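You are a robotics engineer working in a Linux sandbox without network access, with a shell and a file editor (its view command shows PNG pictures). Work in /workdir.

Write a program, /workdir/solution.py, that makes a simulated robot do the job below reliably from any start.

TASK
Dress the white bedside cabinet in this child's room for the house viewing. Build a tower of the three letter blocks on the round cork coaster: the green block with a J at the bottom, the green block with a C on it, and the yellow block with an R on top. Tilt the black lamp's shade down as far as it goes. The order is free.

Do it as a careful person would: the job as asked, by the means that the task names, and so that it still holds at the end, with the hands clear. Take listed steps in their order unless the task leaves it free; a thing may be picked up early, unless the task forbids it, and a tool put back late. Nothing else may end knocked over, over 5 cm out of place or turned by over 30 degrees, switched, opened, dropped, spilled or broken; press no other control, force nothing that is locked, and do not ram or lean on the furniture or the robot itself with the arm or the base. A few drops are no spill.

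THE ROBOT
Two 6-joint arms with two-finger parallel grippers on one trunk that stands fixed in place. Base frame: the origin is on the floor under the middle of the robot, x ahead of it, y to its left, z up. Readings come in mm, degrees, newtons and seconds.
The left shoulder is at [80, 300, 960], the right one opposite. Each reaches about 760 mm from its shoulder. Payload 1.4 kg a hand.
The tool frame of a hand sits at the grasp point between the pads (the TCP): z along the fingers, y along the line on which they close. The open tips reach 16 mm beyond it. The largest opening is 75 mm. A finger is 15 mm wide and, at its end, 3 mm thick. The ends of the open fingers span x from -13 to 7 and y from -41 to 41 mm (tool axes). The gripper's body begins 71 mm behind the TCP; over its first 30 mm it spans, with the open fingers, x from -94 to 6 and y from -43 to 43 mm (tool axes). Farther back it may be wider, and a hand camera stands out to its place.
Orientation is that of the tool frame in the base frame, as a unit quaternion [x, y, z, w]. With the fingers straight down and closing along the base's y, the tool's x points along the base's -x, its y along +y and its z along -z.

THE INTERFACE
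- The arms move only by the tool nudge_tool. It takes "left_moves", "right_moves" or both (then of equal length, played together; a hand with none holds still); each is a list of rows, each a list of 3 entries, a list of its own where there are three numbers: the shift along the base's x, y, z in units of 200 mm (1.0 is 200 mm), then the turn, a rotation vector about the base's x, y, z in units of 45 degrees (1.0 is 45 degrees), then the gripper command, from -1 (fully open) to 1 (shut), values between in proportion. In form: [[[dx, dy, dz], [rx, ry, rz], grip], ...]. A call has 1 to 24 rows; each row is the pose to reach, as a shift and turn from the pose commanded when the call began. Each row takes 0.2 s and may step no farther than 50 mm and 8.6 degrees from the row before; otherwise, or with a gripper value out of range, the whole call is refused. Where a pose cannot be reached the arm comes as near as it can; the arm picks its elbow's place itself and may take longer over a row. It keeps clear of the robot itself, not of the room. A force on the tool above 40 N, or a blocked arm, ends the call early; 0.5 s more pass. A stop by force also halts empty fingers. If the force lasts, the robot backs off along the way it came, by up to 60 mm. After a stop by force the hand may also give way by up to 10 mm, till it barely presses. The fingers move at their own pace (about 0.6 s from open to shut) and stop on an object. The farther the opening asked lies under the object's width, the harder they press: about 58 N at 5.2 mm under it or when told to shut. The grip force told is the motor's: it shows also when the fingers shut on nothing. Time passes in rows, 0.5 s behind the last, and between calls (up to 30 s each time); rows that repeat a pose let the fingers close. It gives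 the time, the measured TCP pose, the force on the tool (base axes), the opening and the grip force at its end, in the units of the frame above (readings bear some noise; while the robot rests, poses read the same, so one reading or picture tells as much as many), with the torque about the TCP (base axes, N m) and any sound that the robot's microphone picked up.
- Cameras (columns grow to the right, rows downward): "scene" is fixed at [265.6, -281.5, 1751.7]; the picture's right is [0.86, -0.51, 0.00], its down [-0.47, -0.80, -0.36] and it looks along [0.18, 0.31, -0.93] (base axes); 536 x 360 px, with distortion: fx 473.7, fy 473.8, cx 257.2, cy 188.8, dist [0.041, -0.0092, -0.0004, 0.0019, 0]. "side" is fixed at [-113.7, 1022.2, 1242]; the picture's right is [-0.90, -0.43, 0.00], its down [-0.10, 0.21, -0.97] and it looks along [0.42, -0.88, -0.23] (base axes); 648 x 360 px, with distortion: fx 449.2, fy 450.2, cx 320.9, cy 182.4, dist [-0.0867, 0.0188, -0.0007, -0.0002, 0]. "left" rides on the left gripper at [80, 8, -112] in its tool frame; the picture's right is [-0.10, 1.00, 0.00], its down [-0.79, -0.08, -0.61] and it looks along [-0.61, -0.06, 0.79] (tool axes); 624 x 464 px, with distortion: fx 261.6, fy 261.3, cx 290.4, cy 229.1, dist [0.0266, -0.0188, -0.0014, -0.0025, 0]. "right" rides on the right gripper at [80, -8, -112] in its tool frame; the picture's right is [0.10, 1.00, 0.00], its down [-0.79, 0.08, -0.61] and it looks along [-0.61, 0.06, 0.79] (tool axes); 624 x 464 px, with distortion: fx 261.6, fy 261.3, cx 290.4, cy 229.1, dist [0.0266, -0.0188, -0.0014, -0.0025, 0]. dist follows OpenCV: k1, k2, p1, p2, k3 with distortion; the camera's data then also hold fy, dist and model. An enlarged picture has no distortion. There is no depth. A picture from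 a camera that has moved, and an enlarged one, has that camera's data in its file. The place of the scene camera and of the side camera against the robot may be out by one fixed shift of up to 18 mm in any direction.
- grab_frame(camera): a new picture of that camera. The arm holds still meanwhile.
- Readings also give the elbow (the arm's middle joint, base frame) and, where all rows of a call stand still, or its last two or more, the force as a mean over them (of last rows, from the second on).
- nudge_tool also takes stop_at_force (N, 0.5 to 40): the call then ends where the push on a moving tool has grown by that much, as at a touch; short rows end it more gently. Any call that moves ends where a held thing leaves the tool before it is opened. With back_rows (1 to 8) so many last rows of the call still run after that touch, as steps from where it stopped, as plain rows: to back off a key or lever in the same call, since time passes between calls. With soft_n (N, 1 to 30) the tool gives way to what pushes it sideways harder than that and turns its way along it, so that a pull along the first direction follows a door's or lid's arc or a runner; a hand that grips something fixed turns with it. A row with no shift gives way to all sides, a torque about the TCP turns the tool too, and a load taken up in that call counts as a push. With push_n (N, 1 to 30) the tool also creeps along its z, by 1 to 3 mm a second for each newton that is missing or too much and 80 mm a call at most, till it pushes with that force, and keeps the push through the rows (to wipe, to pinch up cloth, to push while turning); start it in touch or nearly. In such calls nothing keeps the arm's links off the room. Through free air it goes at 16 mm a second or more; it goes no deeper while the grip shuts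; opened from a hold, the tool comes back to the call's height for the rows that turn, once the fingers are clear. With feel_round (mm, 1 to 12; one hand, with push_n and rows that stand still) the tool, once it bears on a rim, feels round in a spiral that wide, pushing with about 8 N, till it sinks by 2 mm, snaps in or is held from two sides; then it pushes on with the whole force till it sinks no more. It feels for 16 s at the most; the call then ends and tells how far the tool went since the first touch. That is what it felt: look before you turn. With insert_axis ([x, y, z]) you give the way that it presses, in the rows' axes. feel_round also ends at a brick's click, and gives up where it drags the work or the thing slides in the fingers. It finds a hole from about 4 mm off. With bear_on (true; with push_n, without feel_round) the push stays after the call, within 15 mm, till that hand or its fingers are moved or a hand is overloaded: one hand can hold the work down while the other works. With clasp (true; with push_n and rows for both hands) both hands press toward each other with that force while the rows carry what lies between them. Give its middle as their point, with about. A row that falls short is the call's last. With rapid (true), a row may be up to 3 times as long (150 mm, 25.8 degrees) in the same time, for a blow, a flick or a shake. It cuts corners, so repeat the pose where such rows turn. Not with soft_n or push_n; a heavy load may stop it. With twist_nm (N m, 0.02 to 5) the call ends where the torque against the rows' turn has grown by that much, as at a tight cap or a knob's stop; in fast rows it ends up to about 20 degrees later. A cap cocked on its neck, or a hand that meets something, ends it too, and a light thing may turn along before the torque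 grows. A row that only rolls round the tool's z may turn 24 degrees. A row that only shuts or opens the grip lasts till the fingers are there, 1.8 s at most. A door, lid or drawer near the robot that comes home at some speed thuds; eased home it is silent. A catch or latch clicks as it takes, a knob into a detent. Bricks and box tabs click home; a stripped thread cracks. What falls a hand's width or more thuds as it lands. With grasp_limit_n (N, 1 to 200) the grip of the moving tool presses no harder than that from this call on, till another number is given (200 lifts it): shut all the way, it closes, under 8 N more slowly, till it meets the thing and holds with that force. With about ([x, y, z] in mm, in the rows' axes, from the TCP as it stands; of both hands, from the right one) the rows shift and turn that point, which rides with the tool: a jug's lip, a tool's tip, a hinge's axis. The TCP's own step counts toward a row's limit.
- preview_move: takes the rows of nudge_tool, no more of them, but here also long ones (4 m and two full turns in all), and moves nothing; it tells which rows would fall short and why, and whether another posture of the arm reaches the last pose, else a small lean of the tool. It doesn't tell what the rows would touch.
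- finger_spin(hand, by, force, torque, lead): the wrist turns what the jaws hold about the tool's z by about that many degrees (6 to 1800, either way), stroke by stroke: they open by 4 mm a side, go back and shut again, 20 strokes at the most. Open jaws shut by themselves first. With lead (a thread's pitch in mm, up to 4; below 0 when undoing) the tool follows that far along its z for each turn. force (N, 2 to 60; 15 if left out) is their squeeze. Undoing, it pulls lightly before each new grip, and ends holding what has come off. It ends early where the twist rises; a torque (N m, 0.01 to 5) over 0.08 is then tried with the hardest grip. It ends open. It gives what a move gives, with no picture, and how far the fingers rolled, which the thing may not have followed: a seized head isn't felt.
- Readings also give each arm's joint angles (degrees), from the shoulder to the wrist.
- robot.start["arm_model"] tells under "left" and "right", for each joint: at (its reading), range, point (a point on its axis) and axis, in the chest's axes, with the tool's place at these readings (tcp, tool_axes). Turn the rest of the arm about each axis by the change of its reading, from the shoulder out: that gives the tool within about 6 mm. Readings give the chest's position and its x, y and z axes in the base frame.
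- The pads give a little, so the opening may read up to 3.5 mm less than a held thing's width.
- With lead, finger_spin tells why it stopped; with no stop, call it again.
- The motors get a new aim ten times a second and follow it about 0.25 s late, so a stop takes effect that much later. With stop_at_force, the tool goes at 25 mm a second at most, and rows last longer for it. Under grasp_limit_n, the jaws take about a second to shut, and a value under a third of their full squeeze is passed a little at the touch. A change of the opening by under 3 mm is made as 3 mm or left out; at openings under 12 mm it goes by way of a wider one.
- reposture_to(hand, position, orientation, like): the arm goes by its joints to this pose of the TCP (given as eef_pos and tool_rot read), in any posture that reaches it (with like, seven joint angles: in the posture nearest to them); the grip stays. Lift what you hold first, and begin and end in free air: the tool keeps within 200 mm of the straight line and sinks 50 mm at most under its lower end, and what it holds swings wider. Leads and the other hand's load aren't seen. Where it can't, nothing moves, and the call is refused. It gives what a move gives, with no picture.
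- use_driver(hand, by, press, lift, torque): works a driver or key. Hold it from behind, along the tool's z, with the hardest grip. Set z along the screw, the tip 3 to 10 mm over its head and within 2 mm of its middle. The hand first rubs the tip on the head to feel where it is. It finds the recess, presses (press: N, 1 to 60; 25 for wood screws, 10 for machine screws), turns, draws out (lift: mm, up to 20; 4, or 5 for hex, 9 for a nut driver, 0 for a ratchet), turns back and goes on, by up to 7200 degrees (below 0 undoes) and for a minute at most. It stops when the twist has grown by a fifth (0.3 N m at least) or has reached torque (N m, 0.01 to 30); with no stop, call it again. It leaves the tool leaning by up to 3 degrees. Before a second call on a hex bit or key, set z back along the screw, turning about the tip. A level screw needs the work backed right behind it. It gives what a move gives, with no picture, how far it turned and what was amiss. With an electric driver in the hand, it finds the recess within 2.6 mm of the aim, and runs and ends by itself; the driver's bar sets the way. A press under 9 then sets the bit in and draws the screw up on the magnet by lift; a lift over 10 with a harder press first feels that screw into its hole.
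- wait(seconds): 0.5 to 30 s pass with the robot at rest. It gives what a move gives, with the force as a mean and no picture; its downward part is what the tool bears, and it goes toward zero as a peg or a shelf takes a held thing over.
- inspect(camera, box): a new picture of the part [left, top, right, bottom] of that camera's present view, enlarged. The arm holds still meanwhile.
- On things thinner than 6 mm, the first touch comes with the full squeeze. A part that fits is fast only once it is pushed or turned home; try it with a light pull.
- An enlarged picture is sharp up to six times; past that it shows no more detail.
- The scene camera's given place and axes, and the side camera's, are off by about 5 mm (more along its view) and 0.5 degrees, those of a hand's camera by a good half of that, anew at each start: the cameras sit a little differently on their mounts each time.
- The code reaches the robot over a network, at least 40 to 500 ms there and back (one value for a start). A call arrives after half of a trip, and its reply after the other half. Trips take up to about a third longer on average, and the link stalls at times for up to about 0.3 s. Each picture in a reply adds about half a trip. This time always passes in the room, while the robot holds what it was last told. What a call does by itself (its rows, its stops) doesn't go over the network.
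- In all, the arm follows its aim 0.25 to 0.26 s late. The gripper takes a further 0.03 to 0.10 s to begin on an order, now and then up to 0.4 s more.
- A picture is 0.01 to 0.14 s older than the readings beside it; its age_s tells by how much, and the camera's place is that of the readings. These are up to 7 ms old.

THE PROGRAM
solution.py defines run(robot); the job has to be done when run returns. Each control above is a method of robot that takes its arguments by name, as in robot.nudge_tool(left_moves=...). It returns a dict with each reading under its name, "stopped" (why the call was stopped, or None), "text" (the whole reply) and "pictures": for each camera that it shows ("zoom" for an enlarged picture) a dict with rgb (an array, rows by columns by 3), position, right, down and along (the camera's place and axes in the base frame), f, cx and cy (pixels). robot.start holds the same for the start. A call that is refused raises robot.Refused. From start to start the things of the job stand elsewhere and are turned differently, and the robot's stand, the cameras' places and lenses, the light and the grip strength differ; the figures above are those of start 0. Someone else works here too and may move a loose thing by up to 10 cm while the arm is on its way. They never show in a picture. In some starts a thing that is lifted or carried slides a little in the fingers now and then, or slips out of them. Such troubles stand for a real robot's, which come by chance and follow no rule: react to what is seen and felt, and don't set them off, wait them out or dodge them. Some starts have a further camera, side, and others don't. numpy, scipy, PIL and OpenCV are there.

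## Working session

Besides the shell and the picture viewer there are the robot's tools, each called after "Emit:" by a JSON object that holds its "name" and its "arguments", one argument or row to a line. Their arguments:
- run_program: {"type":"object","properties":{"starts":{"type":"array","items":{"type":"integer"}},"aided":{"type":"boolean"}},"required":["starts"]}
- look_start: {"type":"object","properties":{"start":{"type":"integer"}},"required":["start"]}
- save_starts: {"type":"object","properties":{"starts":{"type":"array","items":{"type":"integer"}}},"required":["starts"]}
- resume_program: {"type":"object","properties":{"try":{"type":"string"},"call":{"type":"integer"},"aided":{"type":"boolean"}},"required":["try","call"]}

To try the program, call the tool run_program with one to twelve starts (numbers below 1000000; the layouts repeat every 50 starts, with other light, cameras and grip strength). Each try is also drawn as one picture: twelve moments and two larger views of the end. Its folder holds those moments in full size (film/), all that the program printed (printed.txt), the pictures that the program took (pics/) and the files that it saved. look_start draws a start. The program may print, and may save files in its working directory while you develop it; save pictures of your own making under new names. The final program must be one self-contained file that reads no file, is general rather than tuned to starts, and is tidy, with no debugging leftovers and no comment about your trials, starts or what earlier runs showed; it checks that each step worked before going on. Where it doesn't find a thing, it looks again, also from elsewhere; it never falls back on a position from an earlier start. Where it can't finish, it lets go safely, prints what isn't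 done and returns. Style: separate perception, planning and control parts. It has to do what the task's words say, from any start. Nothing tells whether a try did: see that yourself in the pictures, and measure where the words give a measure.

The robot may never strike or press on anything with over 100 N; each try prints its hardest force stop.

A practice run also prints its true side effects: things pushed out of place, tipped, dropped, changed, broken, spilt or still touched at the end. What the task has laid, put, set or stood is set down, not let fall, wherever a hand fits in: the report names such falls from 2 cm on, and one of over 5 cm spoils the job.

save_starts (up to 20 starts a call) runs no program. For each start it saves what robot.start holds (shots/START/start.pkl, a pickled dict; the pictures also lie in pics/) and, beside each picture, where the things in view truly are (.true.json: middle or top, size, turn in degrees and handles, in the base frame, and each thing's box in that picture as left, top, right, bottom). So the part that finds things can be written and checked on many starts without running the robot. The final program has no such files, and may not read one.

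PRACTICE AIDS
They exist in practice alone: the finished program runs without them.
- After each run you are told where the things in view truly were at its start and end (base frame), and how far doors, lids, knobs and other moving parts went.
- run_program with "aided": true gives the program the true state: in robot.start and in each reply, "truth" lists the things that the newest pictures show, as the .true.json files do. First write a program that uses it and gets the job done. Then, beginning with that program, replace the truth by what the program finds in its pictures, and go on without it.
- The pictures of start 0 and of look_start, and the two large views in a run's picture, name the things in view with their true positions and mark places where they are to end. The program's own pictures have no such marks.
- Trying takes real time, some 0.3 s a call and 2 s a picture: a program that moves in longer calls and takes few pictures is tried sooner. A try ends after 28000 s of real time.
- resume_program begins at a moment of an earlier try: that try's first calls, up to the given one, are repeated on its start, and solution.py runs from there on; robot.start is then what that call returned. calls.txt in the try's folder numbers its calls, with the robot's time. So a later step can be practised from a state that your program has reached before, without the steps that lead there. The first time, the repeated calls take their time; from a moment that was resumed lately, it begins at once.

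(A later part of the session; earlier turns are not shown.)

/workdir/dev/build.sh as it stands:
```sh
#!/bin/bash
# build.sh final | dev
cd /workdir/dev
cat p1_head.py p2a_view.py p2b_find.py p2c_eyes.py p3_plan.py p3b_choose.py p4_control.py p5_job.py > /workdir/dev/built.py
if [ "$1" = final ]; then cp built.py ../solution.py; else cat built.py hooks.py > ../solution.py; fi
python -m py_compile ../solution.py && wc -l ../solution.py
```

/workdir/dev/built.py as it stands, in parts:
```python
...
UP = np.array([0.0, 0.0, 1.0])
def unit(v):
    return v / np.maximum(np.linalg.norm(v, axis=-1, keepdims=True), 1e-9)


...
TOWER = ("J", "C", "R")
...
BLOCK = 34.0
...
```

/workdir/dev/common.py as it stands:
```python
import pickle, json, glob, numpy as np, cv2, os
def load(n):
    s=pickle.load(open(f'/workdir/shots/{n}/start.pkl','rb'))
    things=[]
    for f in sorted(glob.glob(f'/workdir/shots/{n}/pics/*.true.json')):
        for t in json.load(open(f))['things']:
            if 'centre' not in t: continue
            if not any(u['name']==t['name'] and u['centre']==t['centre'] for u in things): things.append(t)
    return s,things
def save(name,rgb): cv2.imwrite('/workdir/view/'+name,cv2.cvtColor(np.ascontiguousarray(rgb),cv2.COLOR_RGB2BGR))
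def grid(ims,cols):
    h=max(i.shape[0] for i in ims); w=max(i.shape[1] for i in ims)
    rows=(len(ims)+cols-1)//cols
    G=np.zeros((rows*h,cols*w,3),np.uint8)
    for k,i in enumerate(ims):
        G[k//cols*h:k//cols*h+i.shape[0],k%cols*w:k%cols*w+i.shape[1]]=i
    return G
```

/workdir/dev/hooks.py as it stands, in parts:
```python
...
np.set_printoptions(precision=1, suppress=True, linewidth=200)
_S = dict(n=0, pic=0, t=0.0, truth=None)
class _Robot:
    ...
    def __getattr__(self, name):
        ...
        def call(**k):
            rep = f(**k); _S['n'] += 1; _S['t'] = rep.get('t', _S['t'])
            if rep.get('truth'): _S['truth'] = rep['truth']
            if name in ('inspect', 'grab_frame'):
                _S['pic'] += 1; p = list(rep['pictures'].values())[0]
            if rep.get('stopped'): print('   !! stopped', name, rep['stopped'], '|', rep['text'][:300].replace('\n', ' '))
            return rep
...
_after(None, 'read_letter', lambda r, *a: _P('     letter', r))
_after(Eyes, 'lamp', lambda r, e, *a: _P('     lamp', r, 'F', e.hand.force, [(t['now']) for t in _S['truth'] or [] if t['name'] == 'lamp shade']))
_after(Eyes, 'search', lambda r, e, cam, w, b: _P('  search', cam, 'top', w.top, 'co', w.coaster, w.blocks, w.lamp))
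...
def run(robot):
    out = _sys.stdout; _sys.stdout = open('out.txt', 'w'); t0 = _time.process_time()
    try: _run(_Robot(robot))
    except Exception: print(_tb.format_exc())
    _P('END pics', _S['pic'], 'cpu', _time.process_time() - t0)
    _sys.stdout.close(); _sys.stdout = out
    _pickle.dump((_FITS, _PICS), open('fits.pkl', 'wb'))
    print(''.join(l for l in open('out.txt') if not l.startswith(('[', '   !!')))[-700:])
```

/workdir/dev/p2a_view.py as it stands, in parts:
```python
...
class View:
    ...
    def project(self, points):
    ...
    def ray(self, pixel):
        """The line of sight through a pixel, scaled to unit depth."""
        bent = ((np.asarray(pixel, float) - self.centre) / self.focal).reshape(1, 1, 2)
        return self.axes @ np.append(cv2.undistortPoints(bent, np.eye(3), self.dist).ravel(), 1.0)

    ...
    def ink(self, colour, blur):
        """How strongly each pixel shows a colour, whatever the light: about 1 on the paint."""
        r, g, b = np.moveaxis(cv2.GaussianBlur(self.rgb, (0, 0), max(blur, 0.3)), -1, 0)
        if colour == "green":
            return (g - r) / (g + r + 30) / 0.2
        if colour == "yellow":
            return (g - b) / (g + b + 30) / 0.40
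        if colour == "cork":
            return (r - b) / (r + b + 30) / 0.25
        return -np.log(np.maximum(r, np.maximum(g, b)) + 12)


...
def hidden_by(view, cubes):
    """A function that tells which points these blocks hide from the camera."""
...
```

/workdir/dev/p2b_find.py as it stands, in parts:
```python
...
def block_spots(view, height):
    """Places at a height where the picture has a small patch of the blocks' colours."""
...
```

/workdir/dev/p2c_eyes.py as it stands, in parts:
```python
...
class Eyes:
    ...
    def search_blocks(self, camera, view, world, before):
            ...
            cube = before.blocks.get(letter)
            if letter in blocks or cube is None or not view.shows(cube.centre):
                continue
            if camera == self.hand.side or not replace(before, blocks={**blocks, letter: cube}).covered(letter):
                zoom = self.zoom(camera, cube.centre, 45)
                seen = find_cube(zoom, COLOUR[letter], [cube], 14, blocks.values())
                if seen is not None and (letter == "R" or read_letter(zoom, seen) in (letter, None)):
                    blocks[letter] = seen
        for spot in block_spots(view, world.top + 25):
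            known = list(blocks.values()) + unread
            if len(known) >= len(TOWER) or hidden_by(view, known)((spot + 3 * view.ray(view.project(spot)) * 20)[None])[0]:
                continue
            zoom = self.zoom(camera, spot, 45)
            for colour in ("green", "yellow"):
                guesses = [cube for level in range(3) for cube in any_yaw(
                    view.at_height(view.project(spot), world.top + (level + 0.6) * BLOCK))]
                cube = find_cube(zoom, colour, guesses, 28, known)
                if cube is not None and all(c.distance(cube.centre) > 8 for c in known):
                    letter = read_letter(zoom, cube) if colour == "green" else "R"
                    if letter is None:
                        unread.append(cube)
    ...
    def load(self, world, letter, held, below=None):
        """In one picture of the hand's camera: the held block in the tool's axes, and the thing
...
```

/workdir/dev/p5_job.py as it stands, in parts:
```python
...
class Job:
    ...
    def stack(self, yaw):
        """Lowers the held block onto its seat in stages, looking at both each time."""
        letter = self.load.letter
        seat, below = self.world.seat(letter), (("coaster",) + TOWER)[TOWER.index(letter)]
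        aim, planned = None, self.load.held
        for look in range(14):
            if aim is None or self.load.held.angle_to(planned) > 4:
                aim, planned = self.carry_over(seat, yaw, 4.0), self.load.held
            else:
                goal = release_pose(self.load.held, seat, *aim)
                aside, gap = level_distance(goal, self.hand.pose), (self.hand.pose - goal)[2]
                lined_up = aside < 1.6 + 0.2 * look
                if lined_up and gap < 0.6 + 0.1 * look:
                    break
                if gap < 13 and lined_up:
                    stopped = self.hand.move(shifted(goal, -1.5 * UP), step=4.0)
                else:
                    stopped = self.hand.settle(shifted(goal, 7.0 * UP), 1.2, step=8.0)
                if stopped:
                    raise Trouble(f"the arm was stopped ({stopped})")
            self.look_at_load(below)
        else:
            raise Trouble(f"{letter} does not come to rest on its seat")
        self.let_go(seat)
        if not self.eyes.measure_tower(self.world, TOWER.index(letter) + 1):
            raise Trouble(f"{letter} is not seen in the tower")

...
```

```bash
cd /workdir/dev; python - <<'EOF'
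s=open('p2a_view.py').read()
s=s.replace("return (g - b) / (g + b + 30) / 0.40","return (np.minimum(r, g) - b) / (g + b + 30) / 0.4")
open('p2a_view.py','w').write(s)
s=open('p2c_eyes.py').read()
s=s.replace('''        for spot in block_spots(view, world.top + 25):
            known = list(blocks.values()) + unread
            if len(known) >= len(TOWER) or hidden_by(view, known)((spot + 3 * view.ray(view.project(spot)) * 20)[None])[0]:
                continue
''','''        beneath = [cube.centre - k * BLOCK * UP for cube in blocks.values() for k in (1, 2)]
        for spot in [p for p in beneath if p[2] > world.top] + block_spots(view, world.top + 25):
            known, sight = list(blocks.values()) + unread, unit(spot - view.position)
            if len(known) >= len(TOWER):
                break
            if any(np.linalg.norm(np.cross(cube.centre - spot, sight)) < 24 for cube in known):
                continue
''')
open('p2c_eyes.py','w').write(s)
s=open('p5_job.py').read()
s=s.replace('''        aim, planned = None, self.load.held
        for look in range(14):''','''        aim, planned, last_gap = None, self.load.held, np.inf
        for look in range(14):''')
s=s.replace('''                if lined_up and gap < 0.6 + 0.1 * look:
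                    break
''','''                if lined_up and (gap < 0.8 or last_gap - 0.3 < gap < 3.0):
                    break
                last_gap = gap
''')
open('p5_job.py','w').write(s)
s=open('hooks.py').read()
s=s.replace("            if rep.get('truth')","            if name == 'nudge_tool' and 'left_moves' in k: _MOVES.append((k, {a: b for a, b in rep.items() if a.startswith('left') or a == 'stopped'}))\n            if rep.get('truth')")
s=s.replace("_S = dict(","_MOVES = []\n_S = dict(")
s=s.replace("    _pickle.dump((_FITS","    _pickle.dump((_MOVES, {a: b for a, b in robot.start.items() if a != 'pictures'}), open('moves.pkl', 'wb'))\n    _pickle.dump((_FITS")
s=s.replace("e.hand.force, [(t['now'])","e.hand.force, [(t['now'])")
open('hooks.py','w').write(s)
EOF
./build.sh dev; rm -rf ../runs/009_start0/pics
```

```text
1667 ../solution.py
```

Emit:
{"name": "run_program", "arguments": {
  "starts": [1,4,15,23],
  "aided": true
}}

```text
start 1: the program ran to its end; ended at 496 s after 396 calls; force stops 0; side effects: none; picture: runs/010_start1/film.png
truly, at the start (base frame, mm): letter block middle [405.0, 112.0, 737.0], turned 0.0 degrees; coaster top [583.0, 24.0, 726.0], turned -16.0 degrees; letter block middle [627.0, 145.0, 737.0], turned -17.0 degrees; letter block middle [394.0, -88.0, 737.0], turned -46.0 degrees; lamp shade middle [547.0, -100.0, 1045.0], turned to 33.0 degrees (shut -30.0, open 35.0); desk lamp middle [560.0, -195.0, 871.0], turned -82.0 degrees; lamp switch middle [559.0, -191.0, 1037.0], turned to 90.0 degrees (shut 0.0, open 90.0); coaster middle [583.0, 24.0, 723.0], turned -16.0 degrees
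truly, at the end (base frame, mm): letter block middle [582.0, 24.0, 743.0], turned -51.0 degrees; coaster top [583.0, 24.0, 726.0], turned -16.0 degrees; letter block middle [583.0, 23.0, 777.0], turned -51.0 degrees; letter block middle [583.0, 24.0, 811.0], turned -166.0 degrees; lamp shade middle [547.0, -102.0, 984.0], turned to -30.0 degrees (shut -30.0, open 35.0); desk lamp middle [560.0, -195.0, 871.0], turned -82.0 degrees; lamp switch middle [554.0, -151.0, 1063.0], turned to 90.0 degrees (shut 0.0, open 90.0); coaster middle [583.0, 24.0, 723.0], turned -16.0 degrees
truly, parts that move: lamp shade turns from -30 (shut) to 35 (open) degrees: 33 at the start, -30 to 33 on the way, -30 at the end; lamp switch turns from 0 (shut) to 90 (open) degrees: 90 at the start, 90 to 90 on the way, 90 at the end; cabinet left door turns from 0 (shut) to 105 (open) degrees: 0 at the start, 0 to 0 on the way, 0 at the end; tide pools book cover turns from 0 (shut) to 180 (open) degrees: -0 at the start, -0 to -0 on the way, -0 at the end; cabinet right door turns from 0 (shut) to 105 (open) degrees: 0 at the start, 0 to 0 on the way, 0 at the end
Looking again: R is not seen in the fingers.
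Looking again: R cannot be set down as it is held.
Looking again: R is not where it was.
Looking again: C has shifted.
The tower stands and the shade is down.

start 4: the program ran to its end; ended at 318 s after 285 calls; force stops 0; side effects: none; picture: runs/010_start4/film.png
truly, at the start (base frame, mm): letter block middle [512.0, 197.0, 737.0], turned -49.0 degrees; coaster top [525.0, 72.0, 726.0], turned 169.0 degrees; letter block middle [580.0, 198.0, 737.0], turned -90.0 degrees; letter block middle [469.0, -129.0, 737.0], turned 82.0 degrees; lamp shade middle [597.0, -100.0, 1045.0], turned to 33.0 degrees (shut -30.0, open 35.0); desk lamp middle [610.0, -195.0, 871.0], turned -82.0 degrees; lamp switch middle [609.0, -191.0, 1037.0], turned to 90.0 degrees (shut 0.0, open 90.0); coaster middle [525.0, 72.0, 723.0], turned 169.0 degrees
truly, at the end (base frame, mm): letter block middle [527.0, 69.0, 743.0], turned -119.0 degrees; coaster top [525.0, 72.0, 726.0], turned 169.0 degrees; letter block middle [528.0, 69.0, 777.0], turned -119.0 degrees; letter block middle [528.0, 67.0, 811.0], turned 62.0 degrees; lamp shade middle [597.0, -100.0, 989.0], turned to -24.7 degrees (shut -30.0, open 35.0); coaster middle [525.0, 72.0, 723.0], turned 169.0 degrees; desk lamp middle [610.0, -195.0, 871.0], turned -82.0 degrees; lamp switch middle [604.0, -156.0, 1062.0], turned to 90.0 degrees (shut 0.0, open 90.0)
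truly, parts that move: lamp shade turns from -30 (shut) to 35 (open) degrees: 33 at the start, -24.7 to 33 on the way, -24.7 at the end; lamp switch turns from 0 (shut) to 90 (open) degrees: 90 at the start, 90 to 90 on the way, 90 at the end; cabinet left door turns from 0 (shut) to 105 (open) degrees: 0 at the start, 0 to 0 on the way, 0 at the end; tide pools book cover turns from 0 (shut) to 180 (open) degrees: -0 at the start, -0 to -0 on the way, -0 at the end; cabinet right door turns from 0 (shut) to 105 (open) degrees: 0 at the start, 0 to 0 on the way, 0 at the end
Looking again: J has shifted.
Looking again: the shade has not come down to its stop.
Looking again: the shade has not come down to its stop.
Looking again: the shade has not come down to its stop.
The tower stands and the shade is down.

start 15: the program ran to its end; ended at 222 s after 144 calls; force stops 0; side effects: none; picture: runs/010_start15/film.png
truly, at the start (base frame, mm): letter block middle [435.0, 225.0, 737.0], turned 91.0 degrees; coaster top [543.0, 153.0, 726.0], turned -85.0 degrees; letter block middle [663.0, 203.0, 737.0], turned -150.0 degrees; letter block middle [525.0, -47.0, 737.0], turned -11.0 degrees; lamp shade middle [597.0, -100.0, 1045.0], turned to 33.0 degrees (shut -30.0, open 35.0); coaster middle [543.0, 153.0, 723.0], turned -85.0 degrees; desk lamp middle [610.0, -195.0, 871.0], turned -82.0 degrees; lamp switch middle [609.0, -191.0, 1037.0], turned to 90.0 degrees (shut 0.0, open 90.0)
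truly, at the end (base frame, mm): letter block middle [542.0, 152.0, 743.0], turned 75.0 degrees; coaster top [543.0, 153.0, 726.0], turned -85.0 degrees; letter block middle [542.0, 151.0, 777.0], turned -105.0 degrees; letter block middle [544.0, 151.0, 811.0], turned -14.0 degrees; lamp shade middle [597.0, -102.0, 984.0], turned to -30.0 degrees (shut -30.0, open 35.0); coaster middle [543.0, 153.0, 723.0], turned -85.0 degrees; desk lamp middle [610.0, -195.0, 871.0], turned -82.0 degrees; lamp switch middle [604.0, -151.0, 1063.0], turned to 90.0 degrees (shut 0.0, open 90.0)
truly, parts that move: lamp shade turns from -30 (shut) to 35 (open) degrees: 33 at the start, -30 to 33 on the way, -30 at the end; lamp switch turns from 0 (shut) to 90 (open) degrees: 90 at the start, 90 to 90 on the way, 90 at the end; cabinet left door turns from 0 (shut) to 105 (open) degrees: 0 at the start, 0 to 0 on the way, 0 at the end; tide pools book cover turns from 0 (shut) to 180 (open) degrees: -0 at the start, -0 to -0 on the way, -0 at the end; cabinet right door turns from 0 (shut) to 105 (open) degrees: 0 at the start, 0 to 0 on the way, 0 at the end
The tower stands and the shade is down.

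start 23: the program ran to its end; ended at 431 s after 358 calls; force stops 3, the hardest at 40 N; side effects: none; picture: runs/010_start23/film.png
truly, at the start (base frame, mm): letter block middle [518.0, 133.0, 737.0], turned -89.0 degrees; coaster top [562.0, 26.0, 726.0], turned -43.0 degrees; letter block middle [651.0, 156.0, 737.0], turned 19.0 degrees; letter block middle [409.0, -56.0, 737.0], turned -163.0 degrees; lamp shade middle [547.0, -50.0, 1045.0], turned to 33.0 degrees (shut -30.0, open 35.0); desk lamp middle [560.0, -145.0, 871.0], turned -82.0 degrees; lamp switch middle [559.0, -141.0, 1037.0], turned to 90.0 degrees (shut 0.0, open 90.0); coaster middle [562.0, 26.0, 723.0], turned -43.0 degrees
truly, at the end (base frame, mm): letter block middle [518.0, 133.0, 737.0], turned -89.0 degrees; coaster top [562.0, 26.0, 726.0], turned -43.0 degrees; letter block middle [651.0, 156.0, 737.0], turned 19.0 degrees; letter block middle [409.0, -56.0, 737.0], turned -163.0 degrees; lamp shade middle [547.0, -50.0, 1045.0], turned to 33.0 degrees (shut -30.0, open 35.0); lamp switch middle [559.0, -141.0, 1037.0], turned to 90.0 degrees (shut 0.0, open 90.0); desk lamp middle [560.0, -145.0, 871.0], turned -82.0 degrees; coaster middle [562.0, 26.0, 723.0], turned -43.0 degrees
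truly, parts that move: lamp shade turns from -30 (shut) to 35 (open) degrees: 33 at the start, 33 to 33 on the way, 33 at the end; lamp switch turns from 0 (shut) to 90 (open) degrees: 90 at the start, 90 to 90 on the way, 90 at the end; cabinet left door turns from 0 (shut) to 105 (open) degrees: 0 at the start, 0 to 0 on the way, 0 at the end; tide pools book cover turns from 0 (shut) to 180 (open) degrees: -0 at the start, -0 to -0 on the way, -0 at the end
oking again: J is not where it was.
Looking again: J is not where it was.
Looking again: J is not where it was.
Looking again: J is not where it was.
Looking again: J is not where it was.
Looking again: J is not where it was.
Looking again: J is not where it was.
Looking again: J is not where it was.
Looking again: J is not where it was.
Looking again: J is not where it was.
Looking again: J is not where it was.
Looking again: J is not where it was.
Looking again: J is not where it was.
Looking again: J is not where it was.
Looking again: J is not where it was.
Not done: block J is not in the tower; block C is not in the tower; block R is not in the tower; the shade is not all the way down.
```

```bash
cd /workdir; head -60 runs/010_start23/out.txt | cut -c1-250; grep -n "!!" runs/010_start23/out.txt | cut -c1-400
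```

```text
[  1     3s]     move [ 327.4 -397.4  924.1    0.5    0.1] err [ 3.7 -1.1 -2.4 -0.1 -0.1] F [3.4 0.3 0.3]
[  1     3s] SURVEY
[  2     7s]     move [350. 320. 930. -35.  42.] err [ 0.7  0.2 -0.5  0.3 -0.5] F [ 2.6 -1.2 -0.3]
[  4     7s]      coaster [554.8  27.1 748.3] q 0.72
[  5     7s]      cube green Cube([511.3 133.3 758.4] yaw 0.8 lean 0.4) q 0.75
[  5     7s]      letter J
[  6     7s]      cube green Cube([641.7 155.  761.7] yaw 18.6 lean 0.2) q 0.52
[  6     7s]      letter C
[  7     7s]      cube green Cube([381.6 -43.7 808.8] yaw 18.0 lean 0.0) q 0.00
[  7     7s]      cube yellow Cube([403.  -55.  762.4] yaw 17.4 lean 0.6) q 1.00
[  8     7s]      lamp Lamp([ 554.  -141.7  743.5] az 99.8 el 6.5) F [ 2.6 -1.2 -0.3] (33.00)
[  8     7s]   search scene top 743.47 co [554.5  26.8 749.5] {J: Cube([510.9 132.6 760.5] yaw 0.8 lean 0.0), C: Cube([642.1 155.4 760.5] yaw 18.6 lean 0.0), R: Cube([403.2 -54.7 760.5] yaw 17.4 lean 0.0)} Lamp([ 554.  -141.7  743.5] az 99.8 el 6.5)
[  9     7s]      cube green Cube([499.  144.6 721.4] yaw 4.9 lean 9.6) q 0.36
[ 10     7s]      cube yellow Cube([412.4 -45.  728.9] yaw 23.4 lean 23.1) q 0.44
[ 11     7s]      cube yellow Cube([402.8 -55.2 763.1] yaw 17.3 lean 0.7) q 1.00
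[ 11     7s]    miss [  9.2   9.6 -31.6] [-23.1   0.7   7.6]
[ 11     7s]     cal [-14.4  -2.1 -10.9  10.4  22.    5.7] [ 15.9 -99.8 104.7] pose [ 379.4  214.5 1083.5  -44.6   28.2]
[ 11     7s] TRANSFER Transfer(letter='J', grasp=array([510.9, 132.6, 768.5,   0.8,  40. ]), opening=60.0, yaw=np.float64(-70.0), place=None)
[ 12    12s]     open 60.00 59.80
   !! stopped nudge_tool stopped in row 19 (left hand): the force on the tool passed its limit at 40 N (the readings are from after the stop); the commanded pose is now the measured one | t: 16.3 left_eef_pos: [396.7, 266.8, 713.8] left_tool_rot: [-0
[ 13    16s]     move [475.5 132.1 810.6   0.8  40. ] err [-8.8  7.3 26.1 -2.1  1. ] F [ 0.4  0.3 -0.5]
Looking again: the arm was stopped (stopped in row 19 (left hand): the force on the tool passed its limit at 40 N (the readings are from after the stop); the commanded pose is now the measured one).
[ 13    16s] SURVEY
[ 14    20s]     move [350. 320. 930. -35.  42.] err [-4.1  1.5 -0.9  0.3 -0.8] F [ 0.4 -3.7  0.8]
[ 16    20s]      coaster [554.7  27.  748.6] q 0.72
[ 17    20s]      cube yellow Cube([402.9 -55.2 763. ] yaw 17.3 lean 0.6) q 1.00
[ 18    20s]      cube green Cube([641.5 154.7 762.4] yaw 18.5 lean 0.3) q 0.52
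[ 18    20s]      letter C
[ 19    20s]      cube green Cube([510.3 131.9 761.9] yaw 0.9 lean 0.6) q 0.63
[ 19    20s]      letter J
[ 20    20s]      lamp Lamp([ 554.  -141.7  743.5] az 99.8 el 6.5) F [ 0.4 -3.7  0.8] (33.00)
[ 20    20s]   search scene top 743.47 co [554.5  26.8 749.5] {R: Cube([403.2 -54.7 760.5] yaw 17.3 lean 0.0), C: Cube([642.  155.3 760.5] yaw 18.5 lean 0.0), J: Cube([510.5 132.3 760.5] yaw 0.9 lean 0.0)} Lamp([ 554.  -141.7  743.5] az 99.8 el 6.5)
[ 21    20s]      cube green Cube([578.2  82.2 677.2] yaw 8.2 lean 2.1) q 0.29
[ 22    20s]      cube yellow Cube([392.5 -63.1 744.1] yaw 22.3 lean 0.0) q 0.00
[ 23    20s]      cube green Cube([651.3 174.4 738. ] yaw 23.5 lean 0.0) q 0.00
[ 23    20s] TRANSFER Transfer(letter='J', grasp=array([510.5, 132.3, 768.5,   0.9,  40. ]), opening=60.0, yaw=np.float64(-70.0), place=None)
[ 24    25s]     open 60.00 59.80
   !! stopped nudge_tool stopped in row 15 (left hand): the force on the tool passed its limit at 40 N (the readings are from after the stop); the commanded pose is now the measured one | t: 28.3 left_eef_pos: [386.5, 281.5, 714.0] left_tool_rot: [-0
[ 25    28s]     move [475.2 131.8 810.6   0.9  40. ] err [-16.1  28.4  22.3  -3.9   0.7] F [-0.5  0.4  0.2]
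Looking again: the arm was stopped (stopped in row 15 (left hand): the force on the tool passed its limit at 40 N (the readings are from after the stop); the commanded pose is now the measured one).
[ 25    28s] SURVEY
[ 26    32s]     move [350. 320. 930. -35.  42.] err [-2.1 -1.5 -2.4  0.1 -0.5] F [ 0.2 -1.9 -0.8]
[ 28    32s]      coaster [554.7  27.1 748.6] q 0.72
[ 29    32s]      cube yellow Cube([402.9 -55.2 763.2] yaw 17.3 lean 0.7) q 1.00
[ 30    32s]      cube green Cube([641.4 154.7 762.5] yaw 18.6 lean 0.3) q 0.52
[ 30    32s]      letter C
[ 31    32s]      cube green Cube([510.5 132.2 761. ] yaw 0.8 lean 0.4) q 0.62
[ 31    32s]      letter J
[ 32    32s]      lamp Lamp([ 554.  -141.7  743.5] az 99.7 el 6.5) F [ 0.2 -1.9 -0.8] (33.00)
[ 32    32s]   search scene top 743.47 co [554.5  26.8 749.5] {R: Cube([403.2 -54.8 760.5] yaw 17.3 lean 0.0), C: Cube([642.  155.3 760.5] yaw 18.6 lean 0.0), J: Cube([510.6 132.4 760.5] yaw 0.8 lean 0.0)} Lamp([ 554.  -141.7  743.5] az 99.7 el 6.5)
[ 33    32s]      cube green Cube([576.   85.3 678.7] yaw 7.4 lean 2.6) q 0.26
[ 34    32s]      cube yellow Cube([423.7 -34.2 777.7] yaw 22.3 lean 0.0) q 0.00
[ 35    32s]      cube green Cube([648.4 154.8 788.1] yaw 18.6 lean 0.0) q 0.00
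[ 35    32s] TRANSFER Transfer(letter='J', grasp=array([510.6, 132.4, 768.5,   0.8,  40. ]), opening=60.0, yaw=np.float64(-70.0), place=None)
[ 36    36s]     open 60.00 59.80
   !! stopped nudge_tool stopped in row 16 (left hand): the force on the tool passed its limit at 40 N (the readings are from after the stop); the commanded pose is now the measured one | t: 40.0 left_eef_pos: [384.0, 283.8, 713.5] left_tool_rot: [-0
[ 37    40s]     move [475.3 131.9 810.6   0.8  40. ] err [-18.6  31.7  21.4  -2.4   0.4] F [0.4 1.1 3.2]
Looking again: the arm was stopped (stopped in row 16 (left hand): the force on the tool passed its limit at 40 N (the readings are from after the stop); the commanded pose is now the measured one).
[ 37    40s] SURVEY
[ 38    44s]     move [350. 320. 930. -35.  42.] err [-3.   1.  -2.4  0.6 -1. ] F [-0.1 -2.  -1.7]
20:   !! stopped nudge_tool stopped in row 19 (left hand): the force on the tool passed its limit at 40 N (the readings are from after the stop); the commanded pose is now the measured one | t: 16.3 left_eef_pos: [396.7, 266.8, 713.8] left_tool_rot: [-0.095, 0.93, -0.169, 0.312] left_contact_force: [0.4, 0.3, -0.5] left_moment: [0.0, 0.03, 0.04] left_opening: 59.8 left_gripper_force: 0.2 left_join
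38:   !! stopped nudge_tool stopped in row 15 (left hand): the force on the tool passed its limit at 40 N (the readings are from after the stop); the commanded pose is now the measured one | t: 28.3 left_eef_pos: [386.5, 281.5, 714.0] left_tool_rot: [-0.079, 0.928, -0.173, 0.321] left_contact_force: [-0.5, 0.4, 0.2] left_moment: [-0.02, 0.06, 0.0] left_opening: 59.8 left_gripper_force: 0.1 left_jo
56:   !! stopped nudge_tool stopped in row 16 (left hand): the force on the tool passed its limit at 40 N (the readings are from after the stop); the commanded pose is now the measured one | t: 40.0 left_eef_pos: [384.0, 283.8, 713.5] left_tool_rot: [-0.093, 0.928, -0.172, 0.318] left_contact_force: [0.4, 1.1, 3.2] left_moment: [-0.04, 0.05, -0.02] left_opening: 59.8 left_gripper_force: 0.1 left_j
```

View /workdir/runs/010_start23/film.png

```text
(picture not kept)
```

```bash
cd /workdir/dev; python show.py 010_start23 9 10 6; grep -E "miss| cal " ../runs/010_start{1,4,15}/out.txt -m4 | cut -c1-200; cat ../runs/010_start{1,4,15}/out.txt ../runs/009*/out.txt | grep -oE "cube .* q [0-9.]+" | awk '{print $2,int($NF*10)/10}' | sort | uniq -c | tr '\n' ';'
```

```text
../runs/010_start1/out.txt:[ 10     7s]    miss [  4.1   4.  -33.7] [ 2.  -0.3 -1. ]
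../runs/010_start1/out.txt:[ 10     7s]     cal [ 0.5 -0.9 -1.2  2.1 -1.4 -1.5] [-4.6  4.1 17.6] pose [344.2 321.9 955.9 -33.6  42.2]
../runs/010_start1/out.txt:[ 13    15s]    miss [ 2.1 -5.2 -0.7] [-0.3 -0.5  0. ]
../runs/010_start1/out.txt:[ 13    15s]     cal [ 1.1 -1.2  0.2  1.3 -1.7 -0.9] [-2.9  3.  22.3] pose [375.1 123.6 826.7  -0.3  30.3]
../runs/010_start4/out.txt:[ 10     7s]    miss [-13.7  -3.7 -18.1] [-0.7  1.8 -5.6]
../runs/010_start4/out.txt:[ 10     7s]     cal [ 1.4 -3.  -0.2 -0.7  2.2 -3.9] [ -6.9 -25.5   0.7] pose [345.1 305.2 944.2 -29.2  42.8]
../runs/010_start4/out.txt:[ 23    21s]    miss [ 2.  -0.6  2.4] [-0.3 -0.2  0. ]
../runs/010_start4/out.txt:[ 23    21s]     cal [ 0.8 -2.7 -0.1 -1.   2.7 -4.2] [ -9.  -23.6   0.9] pose [348.6 321.8 930.2 -35.   41.8]
../runs/010_start15/out.txt:[  9     8s]    miss [14.3 -8.7 -3.5] [ 0.6 -2.   0.1]
../runs/010_start15/out.txt:[  9     8s]     cal [ 0.4  0.6 -0.2  1.8 -0.3  0.4] [-1.6 11.3  9.9] pose [341.8 330.3 933.9 -34.7  40.2]
../runs/010_start15/out.txt:[ 14    19s]    miss [ 2.2 -1.8 -5.4] [-0.3  0.1  0. ]
../runs/010_start15/out.txt:[ 14    19s]     cal [ 0.5 -0.6  1.5  1.3 -0.   0.7] [ 1.7  9.5 14.5] pose [404.2 236.7 815.4   0.8  25.8]
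     16 green 0;      1 green 0.1;      1 green 0.2;      1 green 0.4;      2 green 0.5;      7 green 0.6;     42 green 0.7;    187 green 0.8;     25 green 0.9;    153 green 1;      2 yellow 0;      1 yellow 0.3;      5 yellow 0.4;     14 yellow 0.5;     22 yellow 0.6;     27 yellow 0.7;      9 yellow 0.8;     13 yellow 0.9;     41 yellow 1;
```

View /workdir/view/z.png

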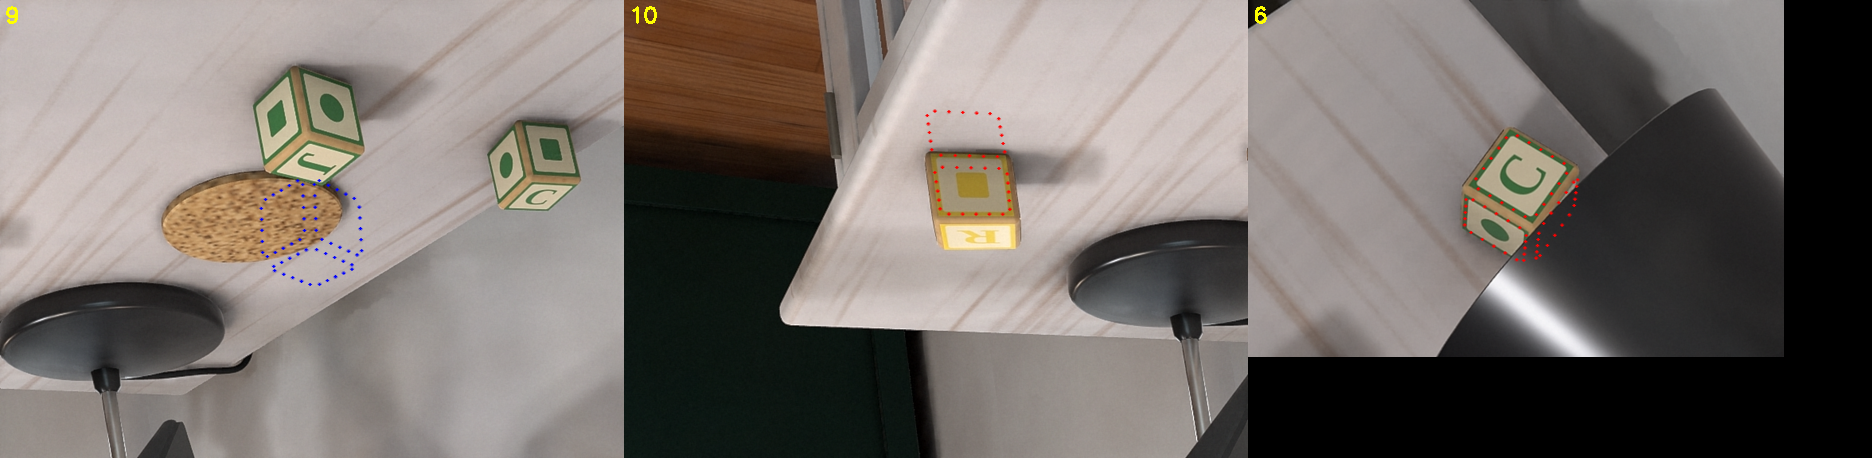

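```bash
cd /workdir; ls dev runs; wc -l dev/p*.py; cat dev/build.sh; cat dev/hooks.py; cat dev/p1_head.py
```

```text
dev:
__pycache__
build.sh
built.py
common.py
hooks.py
mini.py
p1_head.py
p2a_view.py
p2b_find.py
p2c_eyes.py
p3_plan.py
p3b_choose.py
p4_control.py
p5_job.py
show.py
t1.py
t10.py
t11.py
t2.py
t3.py
t4.py
t5.py
t6.py
t7.py
t8.py
t9.py

runs:
004_start0
005_start0
006_start0
006_start1
006_start14
006_start4
007_start0
007_start1
007_start27
007_start4
008_start0
008_start28
009_start0
010_start1
010_start15
010_start23
010_start4
  214 dev/p1_head.py
  185 dev/p2a_view.py
  223 dev/p2b_find.py
  165 dev/p2c_eyes.py
  222 dev/p3_plan.py
  195 dev/p3b_choose.py
   91 dev/p4_control.py
  294 dev/p5_job.py
 1589 total
#!/bin/bash
# build.sh final | dev
cd /workdir/dev
cat p1_head.py p2a_view.py p2b_find.py p2c_eyes.py p3_plan.py p3b_choose.py p4_control.py p5_job.py > /workdir/dev/built.py
if [ "$1" = final ]; then cp built.py ../solution.py; else cat built.py hooks.py > ../solution.py; fi
python -m py_compile ../solution.py && wc -l ../solution.py


# ---------------- dev hooks ----------------
import sys as _sys, pickle as _pickle, time as _time, traceback as _tb
np.set_printoptions(precision=1, suppress=True, linewidth=200)
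_MOVES = []
_S = dict(n=0, pic=0, t=0.0, truth=None)
class _Robot:
    def __init__(self, r): self._r = r; self.start = r.start; self.Refused = r.Refused
    def __getattr__(self, name):
        f = getattr(self._r, name)
        def call(**k):
            rep = f(**k); _S['n'] += 1; _S['t'] = rep.get('t', _S['t'])
            if name == 'nudge_tool' and 'left_moves' in k: _MOVES.append((k, {a: b for a, b in rep.items() if a.startswith('left') or a == 'stopped'}))
            if rep.get('truth'): _S['truth'] = rep['truth']
            if name in ('inspect', 'grab_frame'):
                _S['pic'] += 1; p = list(rep['pictures'].values())[0]
            if rep.get('stopped'): print('   !! stopped', name, rep['stopped'], '|', rep['text'][:300].replace('\n', ' '))
            return rep
        return call
def _fmt(x):
    if isinstance(x, Cube): return f'Cube({x.centre} yaw {x.yaw:.1f} lean {x.lean:.1f})'
    if isinstance(x, Lamp): return f'Lamp({x.foot} az {x.azimuth:.1f} el {x.elevation:.1f})'
    if isinstance(x, (tuple, list)): return '(' + ', '.join(_fmt(y) for y in x) + ')'
    if isinstance(x, dict): return '{' + ', '.join(f'{k}: {_fmt(y)}' for k, y in x.items()) + '}'
    if isinstance(x, float): return f'{x:.2f}'
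    return str(x)
def _P(*a): print(f"[{_S['n']:3d} {_S['t']:5.0f}s]", *[_fmt(x) for x in a], flush=True)
def _after(owner, name, f):
    g = globals(); old = g[name] if owner is None else getattr(owner, name)
    def new(*a, **k):
        r = old(*a, **k); f(r, *a, **k); return r
    if owner is None: g[name] = new
    else: setattr(owner, name, new)
def _before(owner, name, f):
    old = getattr(owner, name)
    def new(*a, **k):
        f(*a, **k); return old(*a, **k)
    setattr(owner, name, new)
_FITS = []
def _keep(kind, view, args, r):
    v = object.__new__(View); v.__dict__.update(view.__dict__); d = dict(v.__dict__); d['rgb'] = None
    _FITS.append((kind, _S['n'], d, args, r))
_PICS = {}
def _plain(x):
    if isinstance(x, Cube): return ('Cube', x.centre, x.axes)
    if isinstance(x, Lamp): return ('Lamp', x.foot, x.azimuth, x.elevation)
    if isinstance(x, (str, float, int, np.ndarray, type(None))): return x
    return [_plain(y) for y in x]
def _rec(kind):
    def f(r, view, *a):
        _PICS[_S['n']] = view.rgb.astype(np.uint8); _keep(kind, view, _plain(a), _plain(r))
    return f
for _k in ('find_cube', 'find_coaster', 'fit_lamp'): _after(None, _k, _rec(_k))
_after(None, 'refine_cube', lambda r, v, col, *a: _P('     cube', col, r[0], 'q', float(r[1])))
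_after(None, 'fit_coaster', lambda r, *a: _P('     coaster', r[0], 'q', float(r[1])))
_after(None, 'read_letter', lambda r, *a: _P('     letter', r))
_after(Eyes, 'lamp', lambda r, e, *a: _P('     lamp', r, 'F', e.hand.force, [(t['now']) for t in _S['truth'] or [] if t['name'] == 'lamp shade']))
_after(Eyes, 'search', lambda r, e, cam, w, b: _P('  search', cam, 'top', w.top, 'co', w.coaster, w.blocks, w.lamp))
_after(Eyes, 'measure_tower', lambda r, e, w, h: _P('  tower', r, [w.blocks[k].centre - w.seat(k) for k in TOWER[:h]], [w.blocks[k].yaw for k in TOWER[:h]]))
_after(Eyes, 'load', lambda r, e, w, l, held, below=None: _P('   held', r[0] and (r[0].centre, turn_vector(r[0].axes @ held.axes.T)), 'open', e.hand.opening,
       'rel', r[1] and r[0].placed_at(*e.hand.place).centre - r[1].centre, 'F', e.hand.force))
_before(Job, 'calibrate', lambda j, seen, known, turned=True: _P('   miss', seen.centre - known.centre, turn_vector(seen.squared_to(known.axes).axes @ known.axes.T)))
_after(Job, 'calibrate', lambda r, j, *a: _P('    cal', j.arm.offsets, j.arm.shift, 'pose', j.hand.pose))
_after(Hand, 'move', lambda r, h, goal, *a, **k: _P('    move', goal, 'err', h.pose - goal, 'F', h.force))
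_after(Hand, 'set_opening', lambda r, h, o: _P('    open', o, h.opening))
_after(None, 'next_transfer', lambda r, *a: _P('TRANSFER', r))
for _k in ('survey', 'stack', 'set_aside', 'tilt_shade', 'let_go'): _before(Job, _k, lambda *a, _k=_k: _P(_k.upper()))
_run = run
def run(robot):
    out = _sys.stdout; _sys.stdout = open('out.txt', 'w'); t0 = _time.process_time()
    try: _run(_Robot(robot))
    except Exception: print(_tb.format_exc())
    _P('END pics', _S['pic'], 'cpu', _time.process_time() - t0)
    _sys.stdout.close(); _sys.stdout = out
    _pickle.dump((_MOVES, {a: b for a, b in robot.start.items() if a != 'pictures'}), open('moves.pkl', 'wb'))
    _pickle.dump((_FITS, _PICS), open('fits.pkl', 'wb'))
    print(''.join(l for l in open('out.txt') if not l.startswith(('[', '   !!')))[-700:])
"""Builds the J-C-R block tower on the cork coaster and tilts the lamp's shade down.

Parts: models of the things, perception, planning, control, and the job itself.
Lengths are in mm and angles in degrees; places are in the robot's base frame.
"""
from dataclasses import dataclass, field, replace

import cv2
import numpy as np
from scipy.ndimage import gaussian_filter1d, map_coordinates
from scipy.optimize import least_squares
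from scipy.sparse.csgraph import dijkstra
from scipy.spatial.transform import Rotation

UP = np.array([0.0, 0.0, 1.0])


def unit(v):
    return v / np.maximum(np.linalg.norm(v, axis=-1, keepdims=True), 1e-9)


def heading(azimuth):
    """The level unit vector at an azimuth."""
    a = np.radians(azimuth)
    return np.stack([np.cos(a), np.sin(a), np.zeros_like(a)], -1)


def azimuth_of(v):
    return np.degrees(np.arctan2(v[..., 1], v[..., 0]))


def wrap(angle, period=360.0):
    return (angle + period / 2) % period - period / 2


def turn(vector):
    """The rotation matrix of a rotation vector."""
    return Rotation.from_rotvec(vector, degrees=True).as_matrix()


def turn_vector(matrix):
    return Rotation.from_matrix(matrix).as_rotvec(degrees=True)


def level_distance(a, b):
    return float(np.linalg.norm((a - b)[:2]))


# ======================================================================================
# Models of the things
# ======================================================================================

TOWER = ("J", "C", "R")
COLOUR = {"J": "green", "C": "green", "R": "yellow"}
BLOCK = 34.0
COASTER_RADIUS, COASTER_HEIGHT = 50.0, 6.0
USUAL_TOP = 720.0  # where the search begins; the top's height is then measured
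ALLOWED_OFFSET = {"J": 12.0, "C": 5.0, "R": 5.0}  # from the middle of what a block stands on


@dataclass
class Cube:
    """A block: its middle, and its axes as the columns of a matrix."""
    centre: np.ndarray
    axes: np.ndarray

    @classmethod
    def upright(cls, centre, yaw):
        return cls(np.asarray(centre, float), turn(UP * yaw))

    def squared_to(self, axes):
        """The same cube, its axes renamed so that they lie nearest to the given ones."""
        options = self.axes @ Rotation.create_group("O").as_matrix()
        return Cube(self.centre, options[np.argmax(np.einsum("nij,ij->n", options, axes))])

    def relative_to(self, origin, axes):
        return Cube((self.centre - origin) @ axes, axes.T @ self.axes)

    def placed_at(self, origin, axes):
        return Cube(origin + axes @ self.centre, axes @ self.axes)

    def turned(self, vector):
        return Cube(self.centre, turn(vector) @ self.axes)

    def angle_to(self, other):
        return float(np.linalg.norm(turn_vector(self.squared_to(other.axes).axes @ other.axes.T)))

    @property
    def yaw(self):
        return float(azimuth_of(self.squared_to(np.eye(3)).axes[:, 0]))

    @property
    def lean(self):
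        return float(np.degrees(np.arccos(min(1.0, np.abs(self.axes[2]).max()))))

    def corners(self):
        signs = np.array([[x, y, z] for x in (-1, 1) for y in (-1, 1) for z in (-1, 1)])
        return self.centre + signs @ self.axes.T * BLOCK / 2

    def distance(self, points):
        over = np.abs((points - self.centre) @ self.axes) - BLOCK / 2
        return np.linalg.norm(np.maximum(over, 0), axis=-1) + np.minimum(over.max(-1), 0)


def round_distance(radial, axial):
    """Distance to a round body from how far a point lies beyond its side and its ends."""
    outside = np.hypot(np.maximum(radial, 0), np.maximum(axial, 0))
    return outside + np.minimum(np.maximum(radial, axial), 0)


@dataclass
class Lamp:
    """The lamp: the middle of its foot, where the shade points, and the shade's elevation."""
    foot: np.ndarray
    azimuth: float
    elevation: float

    FOOT_RADIUS, FOOT_HEIGHT = 74.0, 22.0
    HINGE = (45.4, 297.0)  # ahead of the foot's middle, and above it
    STEM = ((-32, 20), (-32, 130), (-24, 195), (-2, 250), (45, 297))
    STEM_RADIUS = 12.0
    AXIS_OVER_HINGE = 21.5
    PROFILE = np.array([(-28, 22), (22, 22), (29, 31), (44, 41.5), (72, 49), (100, 54), (119, 57.5)])
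    SWITCH_END = -48.0
    LOWEST = -58.0  # the shade's elevation at its lower stop

    @property
    def hinge(self):
        return self.foot + self.HINGE[0] * heading(self.azimuth) + self.HINGE[1] * UP

    def shade_axes(self):
        """Rows: along the shade towards its mouth, sideways, and up from its axis."""
        ahead, e = heading(self.azimuth), np.radians(self.elevation)
        along = np.cos(e) * ahead + np.sin(e) * UP
        side = np.cross(UP, ahead)
        return np.array([along, side, np.cross(along, side)])

    def on_shade(self, local):
        """Points given in the shade's axes, from its axis above the hinge."""
        return self.hinge + (np.asarray(local) + UP * self.AXIS_OVER_HINGE) @ self.shade_axes()

    def shade_distance(self, points):
        local = (points - self.on_shade(np.zeros(3))) @ self.shade_axes().T
        along, radius = local[..., 0], np.hypot(local[..., 1], local[..., 2])
        return round_distance(radius - np.interp(along, *self.PROFILE.T),
                              np.maximum(along - self.PROFILE[-1, 0], self.SWITCH_END - along))

    def stand_distance(self, points):
        d = points - self.foot
        foot = round_distance(np.hypot(d[..., 0], d[..., 1]) - self.FOOT_RADIUS,
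                              d[..., 2] - self.FOOT_HEIGHT)
        ahead, height = np.array(self.STEM, float).T
        off_stem = d - np.interp(d[..., 2], height, ahead)[..., None] * heading(self.azimuth)
        stem = round_distance(np.hypot(off_stem[..., 0], off_stem[..., 1]) - self.STEM_RADIUS,
                              d[..., 2] - height[-1])
        return np.minimum(foot, stem)


@dataclass
class World:
    """What is known of the things, in the frame of the scene camera."""
    top: float = USUAL_TOP
    coaster: np.ndarray = None  # the middle of its upper face
    lamp: Lamp = None
    blocks: dict = field(default_factory=dict)
    outline: np.ndarray = None  # round the part of the top on which things were seen to stand

    def missing(self):
        names = [name for name in ("coaster", "lamp") if getattr(self, name) is None]
        return names + [f"block {letter}" for letter in TOWER if letter not in self.blocks]

    def with_block(self, letter, cube):
        return replace(self, blocks={**self.blocks, letter: cube})

    def without(self, *letters):
        return replace(self, blocks={k: c for k, c in self.blocks.items() if k not in letters})

    def seat(self, letter):
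        """Where a block's middle belongs."""
        level = TOWER.index(letter)
        if level:
            return self.blocks[TOWER[level - 1]].centre + BLOCK * UP
        return self.coaster + BLOCK / 2 * UP

    def built(self):
        """How many blocks, from the bottom up, stand as they should."""
        for count, letter in enumerate(TOWER):
            cube = self.blocks.get(letter)
            if (cube is None or self.coaster is None or cube.lean > 1
                    or np.linalg.norm(cube.centre - self.seat(letter)) > ALLOWED_OFFSET[letter]):
                return count
        return len(TOWER)

    def covered(self, letter):
        above = self.blocks[letter].centre + BLOCK * UP
        return any(np.linalg.norm(c.centre - above) < 0.7 * BLOCK for c in self.blocks.values())

    def resting_height(self, centre):
        """The nearest height at which a block's middle can rest at this place."""
        lowest = self.top + BLOCK / 2
        if self.coaster is not None and level_distance(centre, self.coaster) < COASTER_RADIUS:
            lowest += COASTER_HEIGHT
        return lowest + BLOCK * np.clip(np.rint((centre[2] - lowest) / BLOCK), 0, 2)

    def note_outline(self):
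        rim = heading(np.arange(0.0, 360.0, 30.0))
        points = [c.centre + BLOCK / 2 * rim for c in self.blocks.values()]
        points += [self.coaster + COASTER_RADIUS * rim, self.lamp.foot + Lamp.FOOT_RADIUS * rim]
        self.outline = cv2.convexHull(np.vstack(points)[:, :2].astype(np.float32))[:, 0]

    def depth_on_top(self, points):
        """How far inside the outline each point lies."""
        return np.array([cv2.pointPolygonTest(self.outline, tuple(p[:2]), True) for p in points])
```

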